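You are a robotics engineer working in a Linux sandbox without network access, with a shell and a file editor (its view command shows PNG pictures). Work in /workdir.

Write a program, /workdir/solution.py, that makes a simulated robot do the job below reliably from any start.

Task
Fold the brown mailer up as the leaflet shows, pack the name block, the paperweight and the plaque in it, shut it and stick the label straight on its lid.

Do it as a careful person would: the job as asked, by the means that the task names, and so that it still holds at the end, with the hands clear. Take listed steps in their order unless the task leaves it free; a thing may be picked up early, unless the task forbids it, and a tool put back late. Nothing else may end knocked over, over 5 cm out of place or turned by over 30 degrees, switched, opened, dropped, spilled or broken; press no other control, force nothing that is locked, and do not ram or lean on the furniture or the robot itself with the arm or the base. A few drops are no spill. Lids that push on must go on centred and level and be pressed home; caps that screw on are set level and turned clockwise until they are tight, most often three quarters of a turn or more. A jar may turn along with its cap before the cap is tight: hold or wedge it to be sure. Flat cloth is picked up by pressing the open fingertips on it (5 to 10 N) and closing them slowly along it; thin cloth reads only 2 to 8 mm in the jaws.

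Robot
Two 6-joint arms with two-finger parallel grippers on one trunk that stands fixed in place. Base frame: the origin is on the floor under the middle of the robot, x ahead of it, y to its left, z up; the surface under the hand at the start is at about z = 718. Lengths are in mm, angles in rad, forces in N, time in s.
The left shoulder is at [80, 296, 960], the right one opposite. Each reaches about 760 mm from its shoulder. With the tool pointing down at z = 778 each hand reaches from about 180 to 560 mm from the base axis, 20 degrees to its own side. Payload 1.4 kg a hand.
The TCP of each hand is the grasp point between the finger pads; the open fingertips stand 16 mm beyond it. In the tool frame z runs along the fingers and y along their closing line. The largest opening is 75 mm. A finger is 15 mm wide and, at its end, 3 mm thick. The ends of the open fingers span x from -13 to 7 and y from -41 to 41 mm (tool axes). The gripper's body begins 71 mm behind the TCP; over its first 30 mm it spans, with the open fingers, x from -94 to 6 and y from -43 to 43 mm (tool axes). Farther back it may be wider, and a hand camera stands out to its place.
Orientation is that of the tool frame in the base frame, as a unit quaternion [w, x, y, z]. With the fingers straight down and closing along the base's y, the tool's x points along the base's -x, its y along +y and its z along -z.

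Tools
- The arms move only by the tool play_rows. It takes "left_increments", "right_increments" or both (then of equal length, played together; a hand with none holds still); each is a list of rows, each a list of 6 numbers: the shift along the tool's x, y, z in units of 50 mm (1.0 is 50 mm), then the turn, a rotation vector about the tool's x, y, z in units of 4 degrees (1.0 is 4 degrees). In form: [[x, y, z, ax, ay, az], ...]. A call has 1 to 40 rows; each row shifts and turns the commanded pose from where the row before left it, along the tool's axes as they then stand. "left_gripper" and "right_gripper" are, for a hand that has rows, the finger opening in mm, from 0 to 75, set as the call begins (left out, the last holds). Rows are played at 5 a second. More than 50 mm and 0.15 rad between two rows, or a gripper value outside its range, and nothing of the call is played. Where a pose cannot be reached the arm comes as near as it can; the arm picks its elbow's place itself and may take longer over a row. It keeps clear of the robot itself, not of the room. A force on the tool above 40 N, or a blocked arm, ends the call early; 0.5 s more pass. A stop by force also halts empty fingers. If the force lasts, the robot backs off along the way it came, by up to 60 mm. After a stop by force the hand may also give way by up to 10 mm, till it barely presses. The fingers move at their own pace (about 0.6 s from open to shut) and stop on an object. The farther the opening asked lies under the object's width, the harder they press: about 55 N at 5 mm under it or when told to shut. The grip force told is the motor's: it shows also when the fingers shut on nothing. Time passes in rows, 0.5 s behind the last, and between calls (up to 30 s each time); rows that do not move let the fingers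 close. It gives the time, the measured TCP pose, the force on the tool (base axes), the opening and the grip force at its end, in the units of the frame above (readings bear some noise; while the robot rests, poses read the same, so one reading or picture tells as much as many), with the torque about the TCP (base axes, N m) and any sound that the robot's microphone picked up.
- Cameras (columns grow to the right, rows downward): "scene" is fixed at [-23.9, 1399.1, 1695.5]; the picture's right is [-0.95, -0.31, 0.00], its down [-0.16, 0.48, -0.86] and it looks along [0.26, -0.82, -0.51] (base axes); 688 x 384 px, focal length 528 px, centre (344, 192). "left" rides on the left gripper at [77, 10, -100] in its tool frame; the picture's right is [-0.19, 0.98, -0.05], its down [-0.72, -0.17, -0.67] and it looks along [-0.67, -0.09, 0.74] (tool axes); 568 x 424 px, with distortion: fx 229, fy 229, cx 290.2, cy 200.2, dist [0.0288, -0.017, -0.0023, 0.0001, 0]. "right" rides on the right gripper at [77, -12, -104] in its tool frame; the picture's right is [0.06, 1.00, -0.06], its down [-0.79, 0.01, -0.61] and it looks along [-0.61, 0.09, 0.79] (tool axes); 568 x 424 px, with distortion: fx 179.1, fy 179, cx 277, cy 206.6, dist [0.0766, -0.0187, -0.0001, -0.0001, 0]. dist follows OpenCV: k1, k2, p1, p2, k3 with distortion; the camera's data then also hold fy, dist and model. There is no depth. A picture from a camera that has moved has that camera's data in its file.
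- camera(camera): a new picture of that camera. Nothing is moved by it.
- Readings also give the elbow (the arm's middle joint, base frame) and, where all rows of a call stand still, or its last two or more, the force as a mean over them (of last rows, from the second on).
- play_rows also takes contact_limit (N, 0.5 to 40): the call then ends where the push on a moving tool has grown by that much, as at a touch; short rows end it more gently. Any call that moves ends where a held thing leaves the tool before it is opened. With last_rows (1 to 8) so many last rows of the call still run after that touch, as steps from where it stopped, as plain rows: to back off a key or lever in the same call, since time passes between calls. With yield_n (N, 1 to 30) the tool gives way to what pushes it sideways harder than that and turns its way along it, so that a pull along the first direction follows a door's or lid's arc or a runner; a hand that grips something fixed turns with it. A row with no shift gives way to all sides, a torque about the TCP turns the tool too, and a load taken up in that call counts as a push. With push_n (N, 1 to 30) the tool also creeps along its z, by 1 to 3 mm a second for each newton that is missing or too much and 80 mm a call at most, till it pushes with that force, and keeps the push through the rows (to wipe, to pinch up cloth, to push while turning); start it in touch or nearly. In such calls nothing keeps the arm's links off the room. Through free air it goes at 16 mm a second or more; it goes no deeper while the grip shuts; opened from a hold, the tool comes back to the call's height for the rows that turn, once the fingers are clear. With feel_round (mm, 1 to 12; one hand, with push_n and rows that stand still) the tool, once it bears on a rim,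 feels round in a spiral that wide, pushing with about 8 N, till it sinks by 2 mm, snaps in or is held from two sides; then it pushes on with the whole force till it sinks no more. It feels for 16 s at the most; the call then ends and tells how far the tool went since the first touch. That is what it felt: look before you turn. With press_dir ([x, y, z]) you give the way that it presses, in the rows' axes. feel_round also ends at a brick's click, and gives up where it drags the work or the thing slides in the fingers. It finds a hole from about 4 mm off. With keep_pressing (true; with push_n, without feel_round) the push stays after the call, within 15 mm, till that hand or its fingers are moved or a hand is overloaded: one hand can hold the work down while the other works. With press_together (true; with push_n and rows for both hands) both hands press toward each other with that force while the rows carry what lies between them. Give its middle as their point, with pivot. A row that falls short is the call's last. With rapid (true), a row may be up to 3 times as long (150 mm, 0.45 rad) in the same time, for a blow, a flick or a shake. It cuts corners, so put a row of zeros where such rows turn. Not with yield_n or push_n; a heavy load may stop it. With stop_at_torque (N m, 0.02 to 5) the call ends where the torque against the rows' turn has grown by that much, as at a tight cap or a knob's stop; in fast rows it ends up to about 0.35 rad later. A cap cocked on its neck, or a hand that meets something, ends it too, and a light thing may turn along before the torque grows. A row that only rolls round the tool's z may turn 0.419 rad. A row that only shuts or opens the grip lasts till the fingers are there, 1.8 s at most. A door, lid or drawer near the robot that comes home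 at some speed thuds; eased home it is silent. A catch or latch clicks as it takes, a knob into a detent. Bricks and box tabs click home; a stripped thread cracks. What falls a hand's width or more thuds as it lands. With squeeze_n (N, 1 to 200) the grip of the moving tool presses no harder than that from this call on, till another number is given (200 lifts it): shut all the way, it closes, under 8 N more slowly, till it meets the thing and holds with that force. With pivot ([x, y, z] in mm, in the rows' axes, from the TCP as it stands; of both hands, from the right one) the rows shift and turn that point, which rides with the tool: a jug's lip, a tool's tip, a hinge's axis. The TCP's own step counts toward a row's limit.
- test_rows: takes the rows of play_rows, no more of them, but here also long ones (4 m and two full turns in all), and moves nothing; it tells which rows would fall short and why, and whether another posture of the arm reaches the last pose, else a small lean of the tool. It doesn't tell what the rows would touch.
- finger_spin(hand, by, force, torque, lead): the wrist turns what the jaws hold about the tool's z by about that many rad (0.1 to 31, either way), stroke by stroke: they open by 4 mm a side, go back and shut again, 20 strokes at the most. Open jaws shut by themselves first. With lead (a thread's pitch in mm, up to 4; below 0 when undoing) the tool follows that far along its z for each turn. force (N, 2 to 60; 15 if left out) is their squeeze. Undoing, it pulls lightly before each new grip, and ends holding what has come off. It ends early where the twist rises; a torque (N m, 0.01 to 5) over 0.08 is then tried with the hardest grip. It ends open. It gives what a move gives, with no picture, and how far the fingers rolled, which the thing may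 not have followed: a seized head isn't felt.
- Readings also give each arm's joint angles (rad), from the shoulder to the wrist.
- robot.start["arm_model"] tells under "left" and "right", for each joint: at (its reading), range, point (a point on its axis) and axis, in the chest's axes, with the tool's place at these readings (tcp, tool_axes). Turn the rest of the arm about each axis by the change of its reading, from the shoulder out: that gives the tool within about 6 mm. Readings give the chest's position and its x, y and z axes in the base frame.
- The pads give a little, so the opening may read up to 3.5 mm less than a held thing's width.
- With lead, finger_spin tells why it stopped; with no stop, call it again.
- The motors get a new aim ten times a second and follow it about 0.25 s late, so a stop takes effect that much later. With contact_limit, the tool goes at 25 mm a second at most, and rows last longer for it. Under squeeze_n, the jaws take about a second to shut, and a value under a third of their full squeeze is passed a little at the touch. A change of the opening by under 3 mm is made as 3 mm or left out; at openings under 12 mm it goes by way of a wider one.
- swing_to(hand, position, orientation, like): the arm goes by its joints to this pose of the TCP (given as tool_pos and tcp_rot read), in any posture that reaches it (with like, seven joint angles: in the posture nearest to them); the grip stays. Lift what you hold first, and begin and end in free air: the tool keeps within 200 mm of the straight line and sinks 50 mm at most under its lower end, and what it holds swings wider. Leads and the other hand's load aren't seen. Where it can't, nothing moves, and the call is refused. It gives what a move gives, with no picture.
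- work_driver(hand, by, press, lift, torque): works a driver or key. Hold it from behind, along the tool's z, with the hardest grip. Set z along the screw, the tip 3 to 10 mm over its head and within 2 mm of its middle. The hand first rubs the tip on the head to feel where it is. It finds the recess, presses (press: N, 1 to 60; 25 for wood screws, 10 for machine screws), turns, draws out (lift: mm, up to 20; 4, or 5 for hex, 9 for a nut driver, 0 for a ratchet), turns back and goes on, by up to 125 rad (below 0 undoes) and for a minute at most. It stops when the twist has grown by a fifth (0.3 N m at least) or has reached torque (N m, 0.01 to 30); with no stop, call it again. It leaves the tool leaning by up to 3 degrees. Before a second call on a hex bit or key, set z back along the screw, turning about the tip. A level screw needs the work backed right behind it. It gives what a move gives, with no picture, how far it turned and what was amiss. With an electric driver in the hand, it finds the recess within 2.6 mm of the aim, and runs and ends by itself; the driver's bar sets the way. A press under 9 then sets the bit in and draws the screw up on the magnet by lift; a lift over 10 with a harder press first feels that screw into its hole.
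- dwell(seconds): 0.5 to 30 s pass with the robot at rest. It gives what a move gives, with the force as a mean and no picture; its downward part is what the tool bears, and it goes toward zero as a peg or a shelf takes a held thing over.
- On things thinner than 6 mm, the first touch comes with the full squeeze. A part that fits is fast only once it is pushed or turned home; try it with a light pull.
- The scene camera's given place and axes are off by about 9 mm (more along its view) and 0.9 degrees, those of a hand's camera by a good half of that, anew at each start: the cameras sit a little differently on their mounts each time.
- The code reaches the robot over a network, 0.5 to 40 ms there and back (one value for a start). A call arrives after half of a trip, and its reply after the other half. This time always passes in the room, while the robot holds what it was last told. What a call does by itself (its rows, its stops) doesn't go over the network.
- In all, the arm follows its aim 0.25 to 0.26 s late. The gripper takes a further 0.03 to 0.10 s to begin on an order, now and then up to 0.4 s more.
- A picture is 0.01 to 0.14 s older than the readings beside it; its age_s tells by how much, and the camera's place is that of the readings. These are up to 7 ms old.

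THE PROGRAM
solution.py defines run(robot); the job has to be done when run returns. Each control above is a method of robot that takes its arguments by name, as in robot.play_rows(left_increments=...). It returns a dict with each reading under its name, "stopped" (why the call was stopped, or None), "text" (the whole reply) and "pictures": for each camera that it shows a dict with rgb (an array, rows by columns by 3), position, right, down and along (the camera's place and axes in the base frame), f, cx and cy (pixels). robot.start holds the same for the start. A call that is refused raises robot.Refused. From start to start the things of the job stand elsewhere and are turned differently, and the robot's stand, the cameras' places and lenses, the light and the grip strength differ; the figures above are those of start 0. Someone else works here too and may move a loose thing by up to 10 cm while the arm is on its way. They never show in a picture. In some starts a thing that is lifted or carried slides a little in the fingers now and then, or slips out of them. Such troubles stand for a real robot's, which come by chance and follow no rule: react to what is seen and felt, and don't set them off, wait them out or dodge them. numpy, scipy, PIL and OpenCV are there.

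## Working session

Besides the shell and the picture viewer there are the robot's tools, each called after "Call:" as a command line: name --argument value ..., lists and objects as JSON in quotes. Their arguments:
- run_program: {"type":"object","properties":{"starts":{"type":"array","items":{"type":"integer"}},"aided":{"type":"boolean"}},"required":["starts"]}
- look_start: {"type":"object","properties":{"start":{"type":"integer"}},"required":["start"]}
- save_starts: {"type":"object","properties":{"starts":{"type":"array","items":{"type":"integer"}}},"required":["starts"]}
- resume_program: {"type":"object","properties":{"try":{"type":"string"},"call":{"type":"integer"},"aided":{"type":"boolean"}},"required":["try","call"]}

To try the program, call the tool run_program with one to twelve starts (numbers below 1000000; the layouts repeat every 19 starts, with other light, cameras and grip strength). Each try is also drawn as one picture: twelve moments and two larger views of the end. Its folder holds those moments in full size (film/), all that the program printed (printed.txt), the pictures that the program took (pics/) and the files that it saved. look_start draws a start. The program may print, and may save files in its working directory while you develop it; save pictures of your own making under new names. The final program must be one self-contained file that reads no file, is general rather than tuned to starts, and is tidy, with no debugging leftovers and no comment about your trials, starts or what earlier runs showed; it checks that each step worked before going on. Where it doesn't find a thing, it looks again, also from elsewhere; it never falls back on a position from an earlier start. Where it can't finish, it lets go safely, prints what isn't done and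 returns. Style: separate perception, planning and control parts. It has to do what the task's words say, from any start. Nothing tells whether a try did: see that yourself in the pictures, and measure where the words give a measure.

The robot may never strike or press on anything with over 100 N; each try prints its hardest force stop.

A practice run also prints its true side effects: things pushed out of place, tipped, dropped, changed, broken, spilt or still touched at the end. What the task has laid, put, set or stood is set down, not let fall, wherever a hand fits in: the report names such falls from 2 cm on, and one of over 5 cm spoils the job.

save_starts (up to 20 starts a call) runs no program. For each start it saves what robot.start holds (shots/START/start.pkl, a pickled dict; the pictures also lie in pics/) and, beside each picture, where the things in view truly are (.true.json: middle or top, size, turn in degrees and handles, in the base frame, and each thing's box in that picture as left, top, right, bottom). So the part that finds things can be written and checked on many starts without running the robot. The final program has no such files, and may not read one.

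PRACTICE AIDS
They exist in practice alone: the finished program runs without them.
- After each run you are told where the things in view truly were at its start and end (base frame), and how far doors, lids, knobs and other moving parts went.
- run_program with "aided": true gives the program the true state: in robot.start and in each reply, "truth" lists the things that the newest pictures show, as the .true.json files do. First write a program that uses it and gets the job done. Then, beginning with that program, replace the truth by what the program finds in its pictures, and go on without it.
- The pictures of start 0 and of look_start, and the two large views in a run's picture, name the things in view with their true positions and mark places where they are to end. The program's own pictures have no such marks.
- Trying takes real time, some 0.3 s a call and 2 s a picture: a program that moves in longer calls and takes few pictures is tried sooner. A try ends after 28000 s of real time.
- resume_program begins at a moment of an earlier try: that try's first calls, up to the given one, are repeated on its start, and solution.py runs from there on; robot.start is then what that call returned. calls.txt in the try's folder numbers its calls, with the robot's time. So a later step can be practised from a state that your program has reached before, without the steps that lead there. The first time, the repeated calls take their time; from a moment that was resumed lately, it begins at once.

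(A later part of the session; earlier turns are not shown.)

Call:
run_program --starts '[58,59,60,61,62,63]' --aided true

```text
start 58: the program ran to its end; ended at 1625 s after 678 calls; force stops 4, the hardest at 43 N; side effects: none; picture: runs/108_start58/film.png
truly, at the start (base frame, mm): brown mailer middle [268.0, 51.0, 714.0], turned -99.0 degrees; name block middle [263.0, 327.0, 722.0], turned -121.0 degrees; brown mailer inside top [272.0, 50.0, 716.0], turned -99.0 degrees; paperweight middle [461.0, 191.0, 721.0], turned -138.0 degrees; plaque middle [355.0, 290.0, 721.0], turned -44.0 degrees; label middle [353.0, -410.0, 788.0], turned -89.0 degrees; brown mailer right outer wall middle [250.0, -64.0, 714.0], turned to -0.0 degrees (shut 90.0, open 0.0); brown mailer right wall top middle [246.0, -94.0, 714.0], turned to 0.0 degrees (shut 90.0, open 0.0); brown mailer right back ear middle [330.0, -68.0, 714.0], turned to 0.0 degrees (shut 90.0, open 0.0); brown mailer right inner wall middle [241.0, -124.0, 714.0], turned to 0.0 degrees (shut 90.0, open 0.0); brown mailer right front ear middle [173.0, -44.0, 714.0], turned to -0.0 degrees (shut 90.0, open 0.0); brown mailer back wall middle [348.0, 39.0, 714.0], turned to -0.0 degrees (shut 90.0, open 0.0); brown mailer front wall middle [188.0, 63.0, 714.0], turned to 0.0 degrees (shut 90.0, open 0.0); brown mailer left inner wall middle [295.0, 226.0, 714.0], turned to 0.0 degrees (shut 90.0, open 0.0); brown mailer left wall top middle [290.0, 196.0, 714.0], turned to 0.0 degrees (shut 90.0, open 0.0); brown mailer right lid wing middle [413.0, -69.0, 714.0], turned to 0.0 degrees (shut 90.0, open 0.0)
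truly, at the end (base frame, mm): brown mailer middle [447.0, 54.0, 714.0], turned -82.0 degrees; name block middle [263.0, 327.0, 722.0], turned -121.0 degrees; brown mailer inside top [451.0, 55.0, 716.0], turned -82.0 degrees; paperweight middle [437.0, 427.0, 721.0], turned -142.0 degrees; plaque middle [355.0, 290.0, 721.0], turned -44.0 degrees; label middle [353.0, -410.0, 788.0], turned -89.0 degrees; label feeder middle [396.0, -409.0, 750.0], turned -89.0 degrees; brown mailer left inner wall middle [425.0, 219.0, 756.0], turned to 0.7 degrees (shut 90.0, open 0.0); brown mailer left wall top middle [429.0, 194.0, 739.0], turned to 10.5 degrees (shut 90.0, open 0.0); brown mailer left lid wing middle [524.0, 162.0, 812.0], turned to 0.0 degrees (shut 90.0, open 0.0); brown mailer left front ear middle [403.0, 135.0, 742.0], turned to 88.9 degrees (shut 90.0, open 0.0); brown mailer left outer wall middle [432.0, 167.0, 725.0], turned to 24.1 degrees (shut 90.0, open 0.0); brown mailer left back ear middle [470.0, 144.0, 743.0], turned to 86.9 degrees (shut 90.0, open 0.0); brown mailer front wall middle [391.0, 47.0, 741.0], turned to 84.4 degrees (shut 90.0, open 0.0); brown mailer right wall top middle [463.0, -67.0, 761.0], turned to 40.5 degrees (shut 90.0, open 0.0); brown mailer tuck flap middle [579.0, 72.0, 875.0], turned to -1.2 degrees (shut 90.0, open 0.0)
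truly, parts that move: brown mailer right outer wall turns from 90 (shut) to 0 (open) degrees: -0 at the start, -0 to 92.2 on the way, 51.9 at the end; brown mailer right wall top turns from 90 (shut) to 0 (open) degrees: 0 at the start, 0 to 75.4 on the way, 40.5 at the end; brown mailer right back ear turns from 90 (shut) to 0 (open) degrees: 0 at the start, -19.5 to 144.3 on the way, 85.3 at the end; brown mailer right inner wall turns from 90 (shut) to 0 (open) degrees: 0 at the start, -1.4 to 120.6 on the way, 71.4 at the end; brown mailer right front ear turns from 90 (shut) to 0 (open) degrees: -0 at the start, -25.7 to 150.4 on the way, 87.9 at the end; brown mailer back wall turns from 90 (shut) to 0 (open) degrees: -0 at the start, -0 to 143.2 on the way, 81.5 at the end; brown mailer front wall turns from 90 (shut) to 0 (open) degrees: 0 at the start, 0 to 145.4 on the way, 84.4 at the end; brown mailer left inner wall turns from 90 (shut) to 0 (open) degrees: 0 at the start, -0.7 to 7.8 on the way, 0.7 at the end

start 59: the program ran to its end; ended at 2553 s after 1078 calls; force stops 2, the hardest at 72 N; side effects: none; picture: runs/108_start59/film.png
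truly, at the start (base frame, mm): brown mailer middle [346.0, 165.0, 723.0], turned -51.0 degrees; name block middle [196.0, 552.0, 731.0], turned 126.0 degrees; brown mailer inside top [349.0, 167.0, 725.0], turned -51.0 degrees; paperweight middle [304.0, 385.0, 730.0], turned -175.0 degrees; plaque middle [305.0, 564.0, 730.0], turned 176.0 degrees; label middle [355.0, -132.0, 797.0], turned -42.0 degrees; brown mailer right front ear middle [351.0, 30.0, 723.0], turned to -0.0 degrees (shut 90.0, open 0.0); brown mailer front wall middle [283.0, 114.0, 723.0], turned to 0.0 degrees (shut 90.0, open 0.0); label feeder middle [384.0, -100.0, 759.0], turned -42.0 degrees; brown mailer left inner wall middle [236.0, 303.0, 723.0], turned to 0.0 degrees (shut 90.0, open 0.0); brown mailer left wall top middle [254.0, 280.0, 723.0], turned to 0.0 degrees (shut 90.0, open 0.0); brown mailer left outer wall middle [274.0, 255.0, 723.0], turned to -0.0 degrees (shut 90.0, open 0.0); brown mailer left back ear middle [341.0, 299.0, 723.0], turned to 0.0 degrees (shut 90.0, open 0.0); brown mailer right outer wall middle [418.0, 74.0, 723.0], turned to -0.0 degrees (shut 90.0, open 0.0); brown mailer right wall top middle [437.0, 50.0, 723.0], turned to 0.0 degrees (shut 90.0, open 0.0); brown mailer left front ear middle [216.0, 200.0, 723.0], turned to -0.0 degrees (shut 90.0, open 0.0)
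truly, at the end (base frame, mm): brown mailer middle [506.0, 96.0, 723.0], turned -61.0 degrees; label middle [355.0, -132.0, 797.0], turned -42.0 degrees; brown mailer left wall top middle [465.0, 171.0, 779.0], turned to 83.7 degrees (shut 90.0, open 0.0); brown mailer left outer wall middle [463.0, 173.0, 751.0], turned to 89.5 degrees (shut 90.0, open 0.0); brown mailer left inner wall middle [467.0, 167.0, 752.0], turned to 95.5 degrees (shut 90.0, open 0.0); brown mailer left lid wing middle [470.0, 163.0, 756.0], turned to 91.4 degrees (shut 90.0, open 0.0); label feeder middle [384.0, -100.0, 759.0], turned -42.0 degrees; brown mailer lid middle [507.0, 96.0, 776.0], turned to 91.4 degrees (shut 90.0, open 0.0); brown mailer front wall middle [459.0, 70.0, 750.0], turned to 89.3 degrees (shut 90.0, open 0.0); brown mailer tuck flap middle [462.0, 71.0, 750.0], turned to 88.1 degrees (shut 90.0, open 0.0)
truly, parts that move: brown mailer right front ear turns from 90 (shut) to 0 (open) degrees: -0 at the start, -27.9 to 149.1 on the way, 89.5 at the end; brown mailer front wall turns from 90 (shut) to 0 (open) degrees: 0 at the start, 0 to 146.8 on the way, 89.3 at the end; brown mailer left inner wall turns from 90 (shut) to 0 (open) degrees: 0 at the start, 0 to 110.1 on the way, 95.5 at the end; brown mailer left wall top turns from 90 (shut) to 0 (open) degrees: 0 at the start, 0 to 83.7 on the way, 83.7 at the end; brown mailer left outer wall turns from 90 (shut) to 0 (open) degrees: -0 at the start, -0 to 90.4 on the way, 89.5 at the end; brown mailer left back ear turns from 90 (shut) to 0 (open) degrees: 0 at the start, -38.1 to 146.4 on the way, 89.5 at the end; brown mailer right outer wall turns from 90 (shut) to 0 (open) degrees: -0 at the start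, -0 to 91 on the way, 89.5 at the end; brown mailer right wall top turns from 90 (shut) to 0 (open) degrees: 0 at the start, -0.1 to 96.5 on the way, 90.9 at the end

start 60: the program ran to its end; ended at 1993 s after 846 calls; force stops 3, the hardest at 46 N; side effects: none; picture: runs/108_start60/film.png
truly, at the start (base frame, mm): brown mailer middle [435.0, -40.0, 731.0], turned -28.0 degrees; name block middle [375.0, 213.0, 738.0], turned 95.0 degrees; brown mailer inside top [437.0, -36.0, 732.0], turned -28.0 degrees; paperweight middle [597.0, 316.0, 737.0], turned -91.0 degrees; plaque middle [504.0, 346.0, 737.0], turned 166.0 degrees; label middle [477.0, -305.0, 805.0], turned -62.0 degrees; label feeder middle [515.0, -284.0, 767.0], turned -62.0 degrees; brown mailer front wall middle [398.0, -111.0, 731.0], turned to 0.0 degrees (shut 90.0, open 0.0); brown mailer right front ear middle [494.0, -160.0, 731.0], turned to -0.0 degrees (shut 90.0, open 0.0)
truly, at the end (base frame, mm): label middle [477.0, -305.0, 805.0], turned -62.0 degrees; brown mailer left wall top middle [383.0, 117.0, 787.0], turned to 81.3 degrees (shut 90.0, open 0.0); label feeder middle [515.0, -284.0, 767.0], turned -62.0 degrees; brown mailer left outer wall middle [382.0, 119.0, 759.0], turned to 89.6 degrees (shut 90.0, open 0.0); brown mailer left inner wall middle [385.0, 113.0, 760.0], turned to 97.9 degrees (shut 90.0, open 0.0); brown mailer left lid wing middle [388.0, 109.0, 764.0], turned to 91.7 degrees (shut 90.0, open 0.0); brown mailer lid middle [425.0, 42.0, 784.0], turned to 91.2 degrees (shut 90.0, open 0.0); brown mailer back wall middle [471.0, 67.0, 759.0], turned to 91.4 degrees (shut 90.0, open 0.0); brown mailer front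 wall middle [377.0, 16.0, 758.0], turned to 89.1 degrees (shut 90.0, open 0.0); brown mailer tuck flap middle [380.0, 17.0, 757.0], turned to 88.4 degrees (shut 90.0, open 0.0)
truly, parts that move: brown mailer front wall turns from 90 (shut) to 0 (open) degrees: 0 at the start, 0 to 150.1 on the way, 89.1 at the end; brown mailer right front ear turns from 90 (shut) to 0 (open) degrees: -0 at the start, -42.5 to 146.2 on the way, 89.5 at the end; brown mailer left lid wing turns from 90 (shut) to 0 (open) degrees: 0 at the start, -0.6 to 154.9 on the way, 91.7 at the end; brown mailer left back ear turns from 90 (shut) to 0 (open) degrees: 0 at the start, -19.8 to 145.1 on the way, 89.5 at the end; brown mailer left inner wall turns from 90 (shut) to 0 (open) degrees: 0 at the start, 0 to 109.3 on the way, 97.9 at the end; brown mailer left wall top turns from 90 (shut) to 0 (open) degrees: 0 at the start, 0 to 98.8 on the way, 81.3 at the end; brown mailer left outer wall turns from 90 (shut) to 0 (open) degrees: -0 at the start, -0 to 90.4 on the way, 89.6 at the end; brown mailer tuck flap turns from 90 (shut) to 0 (open) degrees: -0 at the start, -2.3 to 119.6 on the way, 88.4 at the end

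start 61: the program ran to its end; ended at 2108 s after 898 calls; force stops 1, the hardest at 40 N; side effects: none; picture: runs/108_start61/film.png
truly, at the start (base frame, mm): brown mailer middle [338.0, 125.0, 726.0], turned -86.0 degrees; name block middle [283.0, 359.0, 733.0], turned -179.0 degrees; brown mailer inside top [342.0, 126.0, 727.0], turned -86.0 degrees; paperweight middle [490.0, 408.0, 732.0], turned 7.0 degrees; plaque middle [638.0, 377.0, 732.0], turned -77.0 degrees; label middle [514.0, -128.0, 800.0], turned -102.0 degrees; brown mailer right front ear middle [267.0, 11.0, 726.0], turned to -0.0 degrees (shut 90.0, open 0.0); brown mailer left inner wall middle [325.0, 302.0, 726.0], turned to 0.0 degrees (shut 90.0, open 0.0); brown mailer right outer wall middle [347.0, 10.0, 726.0], turned to -0.0 degrees (shut 90.0, open 0.0); brown mailer right wall top middle [350.0, -21.0, 726.0], turned to 0.0 degrees (shut 90.0, open 0.0); brown mailer right inner wall middle [352.0, -51.0, 726.0], turned to 0.0 degrees (shut 90.0, open 0.0); brown mailer left wall top middle [327.0, 272.0, 726.0], turned to 0.0 degrees (shut 90.0, open 0.0); brown mailer front wall middle [258.0, 119.0, 726.0], turned to 0.0 degrees (shut 90.0, open 0.0); brown mailer left outer wall middle [329.0, 241.0, 726.0], turned to -0.0 degrees (shut 90.0, open 0.0); brown mailer left front ear middle [251.0, 227.0, 726.0], turned to -0.0 degrees (shut 90.0, open 0.0); brown mailer right back ear middle [426.0, 24.0, 726.0], turned to 0.0 degrees (shut 90.0, open 0.0)
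truly, at the end (base frame, mm): brown mailer inside top [367.0, -21.0, 727.0], turned -72.0 degrees; label middle [514.0, -128.0, 800.0], turned -102.0 degrees; brown mailer right wall top middle [389.0, -103.0, 781.0], turned to 92.7 degrees (shut 90.0, open 0.0); brown mailer left wall top middle [337.0, 59.0, 781.0], turned to 92.5 degrees (shut 90.0, open 0.0); brown mailer right outer wall middle [390.0, -106.0, 754.0], turned to 89.5 degrees (shut 90.0, open 0.0); brown mailer right inner wall middle [388.0, -99.0, 754.0], turned to 86.6 degrees (shut 90.0, open 0.0); brown mailer right lid wing middle [386.0, -93.0, 759.0], turned to 95.2 degrees (shut 90.0, open 0.0); brown mailer left outer wall middle [336.0, 62.0, 754.0], turned to 89.5 degrees (shut 90.0, open 0.0); brown mailer left inner wall middle [338.0, 56.0, 754.0], turned to 86.7 degrees (shut 90.0, open 0.0); brown mailer left lid wing middle [341.0, 49.0, 759.0], turned to 97.5 degrees (shut 90.0, open 0.0); brown mailer front wall middle [312.0, -38.0, 753.0], turned to 89.1 degrees (shut 90.0, open 0.0); brown mailer tuck flap middle [315.0, -38.0, 752.0], turned to 88.4 degrees (shut 90.0, open 0.0); brown mailer lid middle [363.0, -22.0, 779.0], turned to 91.2 degrees (shut 90.0, open 0.0)
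truly, parts that move: brown mailer right front ear turns from 90 (shut) to 0 (open) degrees: -0 at the start, -34 to 148.2 on the way, 89.5 at the end; brown mailer left inner wall turns from 90 (shut) to 0 (open) degrees: 0 at the start, 0 to 110.2 on the way, 86.7 at the end; brown mailer right outer wall turns from 90 (shut) to 0 (open) degrees: -0 at the start, -0 to 91.4 on the way, 89.5 at the end; brown mailer right wall top turns from 90 (shut) to 0 (open) degrees: 0 at the start, -0.1 to 94 on the way, 92.7 at the end; brown mailer right inner wall turns from 90 (shut) to 0 (open) degrees: 0 at the start, 0 to 110.5 on the way, 86.6 at the end; brown mailer left wall top turns from 90 (shut) to 0 (open) degrees: 0 at the start, 0 to 98.7 on the way, 92.5 at the end; brown mailer front wall turns from 90 (shut) to 0 (open) degrees: 0 at the start, 0 to 148.1 on the way, 89.1 at the end; brown mailer left outer wall turns from 90 (shut) to 0 (open) degrees: -0 at the start, -0 to 90.4 on the way, 89.5 at the end

start 62: the program ran to its end; ended at 2025 s after 875 calls; force stops 0; side effects: none; picture: runs/108_start62/film.png
truly, at the start (base frame, mm): brown mailer middle [424.0, 35.0, 727.0], turned -129.0 degrees; name block middle [550.0, 259.0, 735.0], turned -27.0 degrees; brown mailer inside top [427.0, 32.0, 729.0], turned -129.0 degrees; paperweight middle [452.0, 266.0, 734.0], turned 74.0 degrees; plaque middle [659.0, 201.0, 734.0], turned -131.0 degrees; label middle [504.0, -354.0, 801.0], turned -87.0 degrees; brown mailer right inner wall middle [313.0, -104.0, 727.0], turned to 0.0 degrees (shut 90.0, open 0.0); brown mailer right wall top middle [332.0, -80.0, 727.0], turned to 0.0 degrees (shut 90.0, open 0.0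); brown mailer right outer wall middle [352.0, -56.0, 727.0], turned to -0.0 degrees (shut 90.0, open 0.0); brown mailer right back ear middle [419.0, -100.0, 727.0], turned to 0.0 degrees (shut 90.0, open 0.0); brown mailer right front ear middle [294.0, 0.0, 727.0], turned to -0.0 degrees (shut 90.0, open 0.0); brown mailer right lid wing middle [489.0, -142.0, 727.0], turned to 0.0 degrees (shut 90.0, open 0.0); brown mailer back wall middle [488.0, -16.0, 727.0], turned to -0.0 degrees (shut 90.0, open 0.0); brown mailer front wall middle [361.0, 85.0, 727.0], turned to 0.0 degrees (shut 90.0, open 0.0); brown mailer lid middle [549.0, -66.0, 727.0], turned to -0.0 degrees (shut 90.0, open 0.0); brown mailer tuck flap middle [609.0, -113.0, 727.0], turned to -0.0 degrees (shut 90.0, open 0.0)
truly, at the end (base frame, mm): brown mailer inside top [314.0, 1.0, 729.0], turned -71.0 degrees; label middle [504.0, -354.0, 801.0], turned -87.0 degrees; brown mailer left wall top middle [282.0, 80.0, 783.0], turned to 81.3 degrees (shut 90.0, open 0.0); brown mailer right wall top middle [339.0, -80.0, 783.0], turned to 81.2 degrees (shut 90.0, open 0.0); brown mailer left outer wall middle [281.0, 84.0, 755.0], turned to 89.6 degrees (shut 90.0, open 0.0); label feeder middle [547.0, -352.0, 763.0], turned -87.0 degrees; brown mailer right outer wall middle [340.0, -83.0, 755.0], turned to 89.6 degrees (shut 90.0, open 0.0); brown mailer left inner wall middle [283.0, 77.0, 756.0], turned to 97.9 degrees (shut 90.0, open 0.0); brown mailer left lid wing middle [285.0, 72.0, 760.0], turned to 93.2 degrees (shut 90.0, open 0.0); brown mailer right inner wall middle [337.0, -77.0, 756.0], turned to 98.0 degrees (shut 90.0, open 0.0); brown mailer right lid wing middle [336.0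, -72.0, 760.0], turned to 92.5 degrees (shut 90.0, open 0.0); brown mailer front wall middle [260.0, -18.0, 754.0], turned to 89.1 degrees (shut 90.0, open 0.0); brown mailer lid middle [311.0, 0.0, 780.0], turned to 91.1 degrees (shut 90.0, open 0.0); brown mailer tuck flap middle [262.0, -17.0, 754.0], turned to 88.4 degrees (shut 90.0, open 0.0); brown mailer back wall middle [360.0, 18.0, 755.0], turned to 91.4 degrees (shut 90.0, open 0.0)
truly, parts that move: brown mailer right inner wall turns from 90 (shut) to 0 (open) degrees: 0 at the start, 0 to 105.8 on the way, 98 at the end; brown mailer right wall top turns from 90 (shut) to 0 (open) degrees: 0 at the start, 0 to 88.2 on the way, 81.2 at the end; brown mailer right outer wall turns from 90 (shut) to 0 (open) degrees: -0 at the start, -0 to 91.2 on the way, 89.6 at the end; brown mailer right back ear turns from 90 (shut) to 0 (open) degrees: 0 at the start, -19.6 to 146.6 on the way, 89.5 at the end; brown mailer right front ear turns from 90 (shut) to 0 (open) degrees: -0 at the start, -42.4 to 146.7 on the way, 89.5 at the end; brown mailer right lid wing turns from 90 (shut) to 0 (open) degrees: 0 at the start, 0 to 157.8 on the way, 92.5 at the end; brown mailer back wall turns from 90 (shut) to 0 (open) degrees: -0 at the start, -0 to 143.2 on the way, 91.4 at the end; brown mailer front wall turns from 90 (shut) to 0 (open) degrees: 0 at the start, 0 to 150.1 on the way, 89.1 at the end

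start 63: the program ran to its end; ended at 260 s after 96 calls; force stops 0; side effects: none; picture: runs/108_start63/film.png
truly, at the start (base frame, mm): brown mailer middle [243.0, -30.0, 719.0], turned -91.0 degrees; name block middle [233.0, 241.0, 726.0], turned -6.0 degrees; brown mailer inside top [247.0, -30.0, 720.0], turned -91.0 degrees; paperweight middle [455.0, 175.0, 725.0], turned 85.0 degrees; plaque middle [366.0, 205.0, 725.0], turned 28.0 degrees; label middle [338.0, -445.0, 792.0], turned -71.0 degrees; brown mailer right back ear middle [321.0, -139.0, 719.0], turned to 0.0 degrees (shut 90.0, open 0.0); brown mailer right lid wing middle [402.0, -129.0, 719.0], turned to 0.0 degrees (shut 90.0, open 0.0); brown mailer right wall top middle [240.0, -177.0, 719.0], turned to 0.0 degrees (shut 90.0, open 0.0); brown mailer right outer wall middle [241.0, -146.0, 719.0], turned to -0.0 degrees (shut 90.0, open 0.0); brown mailer right inner wall middle [240.0, -207.0, 719.0], turned to 0.0 degrees (shut 90.0, open 0.0); brown mailer back wall middle [324.0, -31.0, 719.0], turned to -0.0 degrees (shut 90.0, open 0.0); brown mailer lid middle [403.0, -32.0, 719.0], turned to -0.0 degrees (shut 90.0, open 0.0); brown mailer tuck flap middle [479.0, -33.0, 719.0], turned to -0.0 degrees (shut 90.0, open 0.0); brown mailer right front ear middle [161.0, -137.0, 719.0], turned to -0.0 degrees (shut 90.0, open 0.0); brown mailer left inner wall middle [245.0, 147.0, 719.0], turned to 0.0 degrees (shut 90.0, open 0.0)
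truly, at the end (base frame, mm): brown mailer middle [243.0, -30.0, 719.0], turned -91.0 degrees; name block middle [233.0, 241.0, 726.0], turned -6.0 degrees; brown mailer inside top [247.0, -30.0, 720.0], turned -91.0 degrees; paperweight middle [455.0, 175.0, 725.0], turned 85.0 degrees; plaque middle [303.0, 429.0, 725.0], turned -1.0 degrees; label middle [338.0, -445.0, 792.0], turned -71.0 degrees; label feeder middle [378.0, -431.0, 755.0], turned -71.0 degrees; brown mailer right inner wall middle [240.0, -207.0, 719.0], turned to 0.0 degrees (shut 90.0, open 0.0); brown mailer right wall top middle [240.0, -177.0, 719.0], turned to 0.0 degrees (shut 90.0, open 0.0); brown mailer left inner wall middle [245.0, 147.0, 719.0], turned to 0.0 degrees (shut 90.0, open 0.0); brown mailer right outer wall middle [241.0, -146.0, 719.0], turned to -0.0 degrees (shut 90.0, open 0.0); brown mailer right back ear middle [321.0, -139.0, 719.0], turned to 0.0 degrees (shut 90.0, open 0.0); brown mailer left wall top middle [245.0, 117.0, 719.0], turned to 0.0 degrees (shut 90.0, open 0.0); brown mailer right front ear middle [161.0, -137.0, 719.0], turned to -0.0 degrees (shut 90.0, open 0.0); brown mailer right lid wing middle [402.0, -129.0, 719.0], turned to 0.0 degrees (shut 90.0, open 0.0); brown mailer left outer wall middle [244.0, 86.0, 719.0], turned to -0.0 degrees (shut 90.0, open 0.0)
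truly, parts that move: brown mailer right back ear turns from 90 (shut) to 0 (open) degrees: 0 at the start, 0 to 0 on the way, 0 at the end; brown mailer right lid wing turns from 90 (shut) to 0 (open) degrees: 0 at the start, 0 to 0 on the way, 0 at the end; brown mailer right wall top turns from 90 (shut) to 0 (open) degrees: 0 at the start, 0 to 0 on the way, 0 at the end; brown mailer right outer wall turns from 90 (shut) to 0 (open) degrees: -0 at the start, -0 to -0 on the way, -0 at the end; brown mailer right inner wall turns from 90 (shut) to 0 (open) degrees: 0 at the start, 0 to 0 on the way, 0 at the end; brown mailer back wall turns from 90 (shut) to 0 (open) degrees: -0 at the start, -0 to -0 on the way, -0 at the end; brown mailer lid turns from 90 (shut) to 0 (open) degrees: -0 at the start, -0 to -0 on the way, -0 at the end; brown mailer tuck flap turns from 90 (shut) to 0 (open) degrees: -0 at the start, -0 to -0 on the way, -0 at the end
```

```bash
cd /workdir && for d in runs/108*; do echo $d; tail -1 $d/log.txt | cut -c1-900; done
```

```text
runs/108_start58
END 1 m m 2 3 m 4 5 6 7 m 8 9 10 !491 the tabs do not click home !547 the tabs do not click home !606 the tabs do not click home !665 the tabs do not click home !677 could not roll the right side in: the ta STOP could not roll the right side in: the tabs do not click home [447,54,-82] f84 b82 l-25 rfe88 rbe85 ro52 rt40 ri71 lfe89 lbe87 lo24 lt10 nam[-296,-144,8,-39,0] pla[-247,-58,7,38,0] pap[-371,42,7,-60,0] lab[446,-158,74,-7,0] n678 sim1625 real2001
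runs/108_start59
END 1 2 m m 3 m 4 m 5 6 m 7 8 m 9 10 !539 the tabs do not click home 11 12 13 14 15 m 16 17 m 18 19 20 21 CRASH , line 169, in <genexpr> return max((fit_rim(view, camera, T @ shift(x, y, 0), *edges, suits, (10, 10, 4, 1, 1, 10)) ~~~~~~~^^^^^^^^^^^^^^^^^^^^^^^^^^^^^^^^^^^^^^^^^^^^^^^^^^^^^^^^^^^^^^^^^^^^^^^^ TypeError: fit_rim() missing 2 required positional arguments: 'suits' and 'spread' [506,96,-61] f89 b91 l91 t88 rfe90 rbe90 rw134 ro90 rt91 ri88 lfe90 lbe90 lw91 lo90 lt84 li96 nam[-20,26,11,179,0] pla[-18,-24,10,180,0] pap[50,-3,10,-31,0] lab[126,-243,74,19,0] n1078 sim2553 real2921
runs/108_start60
END 1 2 3 4 m m 5 6 7 8 9 10 11 12 13 14 15 16 17 m 18 19 20 21 CRASH , line 169, in <genexpr> return max((fit_rim(view, camera, T @ shift(x, y, 0), *edges, suits, (10, 10, 4, 1, 1, 10)) ~~~~~~~^^^^^^^^^^^^^^^^^^^^^^^^^^^^^^^^^^^^^^^^^^^^^^^^^^^^^^^^^^^^^^^^^^^^^^^^ TypeError: fit_rim() missing 2 required positional arguments: 'suits' and 'spread' [425,42,-61] f89 b91 l91 t88 rfe90 rbe90 rw91 ro90 rt79 ri100 lfe90 lbe90 lw92 lo90 lt81 li98 nam[-16,23,10,0,0] pla[-21,-28,9,-179,0] pap[47,-3,10,-56,0] lab[329,-123,74,-1,0] n846 sim1993 real2269
runs/108_start61
END 1 m !60 the mailer is stuck 2 m 3 4 m 5 6 m 7 8 9 10 11 12 13 !607 the fingers missed their hold 14 15 16 17 m 18 19 20 21 CRASH , line 169, in <genexpr> return max((fit_rim(view, camera, T @ shift(x, y, 0), *edges, suits, (10, 10, 4, 1, 1, 10)) ~~~~~~~^^^^^^^^^^^^^^^^^^^^^^^^^^^^^^^^^^^^^^^^^^^^^^^^^^^^^^^^^^^^^^^^^^^^^^^^ TypeError: fit_rim() missing 2 required positional arguments: 'suits' and 'spread' [363,-22,-72] f89 b91 l91 t88 rfe90 rbe90 rw95 ro90 rt93 ri87 lfe90 lbe90 lw98 lo90 lt92 li87 nam[-18,20,10,179,0] pla[-20,-16,9,-1,0] pap[47,-6,10,101,0] lab[147,111,74,-30,0] n898 sim2108 real2451
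runs/108_start62
END 1 2 m 3 4 m m !222 the fingers missed their hold m 5 6 7 8 9 10 11 12 13 14 15 16 17 m 18 19 20 !838 the lid does not go down 21 CRASH , line 169, in <genexpr> return max((fit_rim(view, camera, T @ shift(x, y, 0), *edges, suits, (10, 10, 4, 1, 1, 10)) ~~~~~~~^^^^^^^^^^^^^^^^^^^^^^^^^^^^^^^^^^^^^^^^^^^^^^^^^^^^^^^^^^^^^^^^^^^^^^^^ TypeError: fit_rim() missing 2 required positional arguments: 'suits' and 'spread' [310,0,-71] f89 b91 l91 t88 rfe90 rbe90 rw92 ro90 rt81 ri98 lfe90 lbe90 lw93 lo90 lt81 li98 nam[-23,34,11,1,0] pla[-22,0,10,1,0] pap[43,32,10,111,0] lab[398,68,74,-16,0] n875 sim2025 real2506
runs/108_start63
END 1 m !95 the mailer cannot be made out STOP the mailer cannot be made out [243,-30,-91] nam[-271,-15,7,85,0] pla[-460,52,6,90,0] pap[-209,208,6,176,0] lab[413,102,73,20,0] n96 sim260 real555
```

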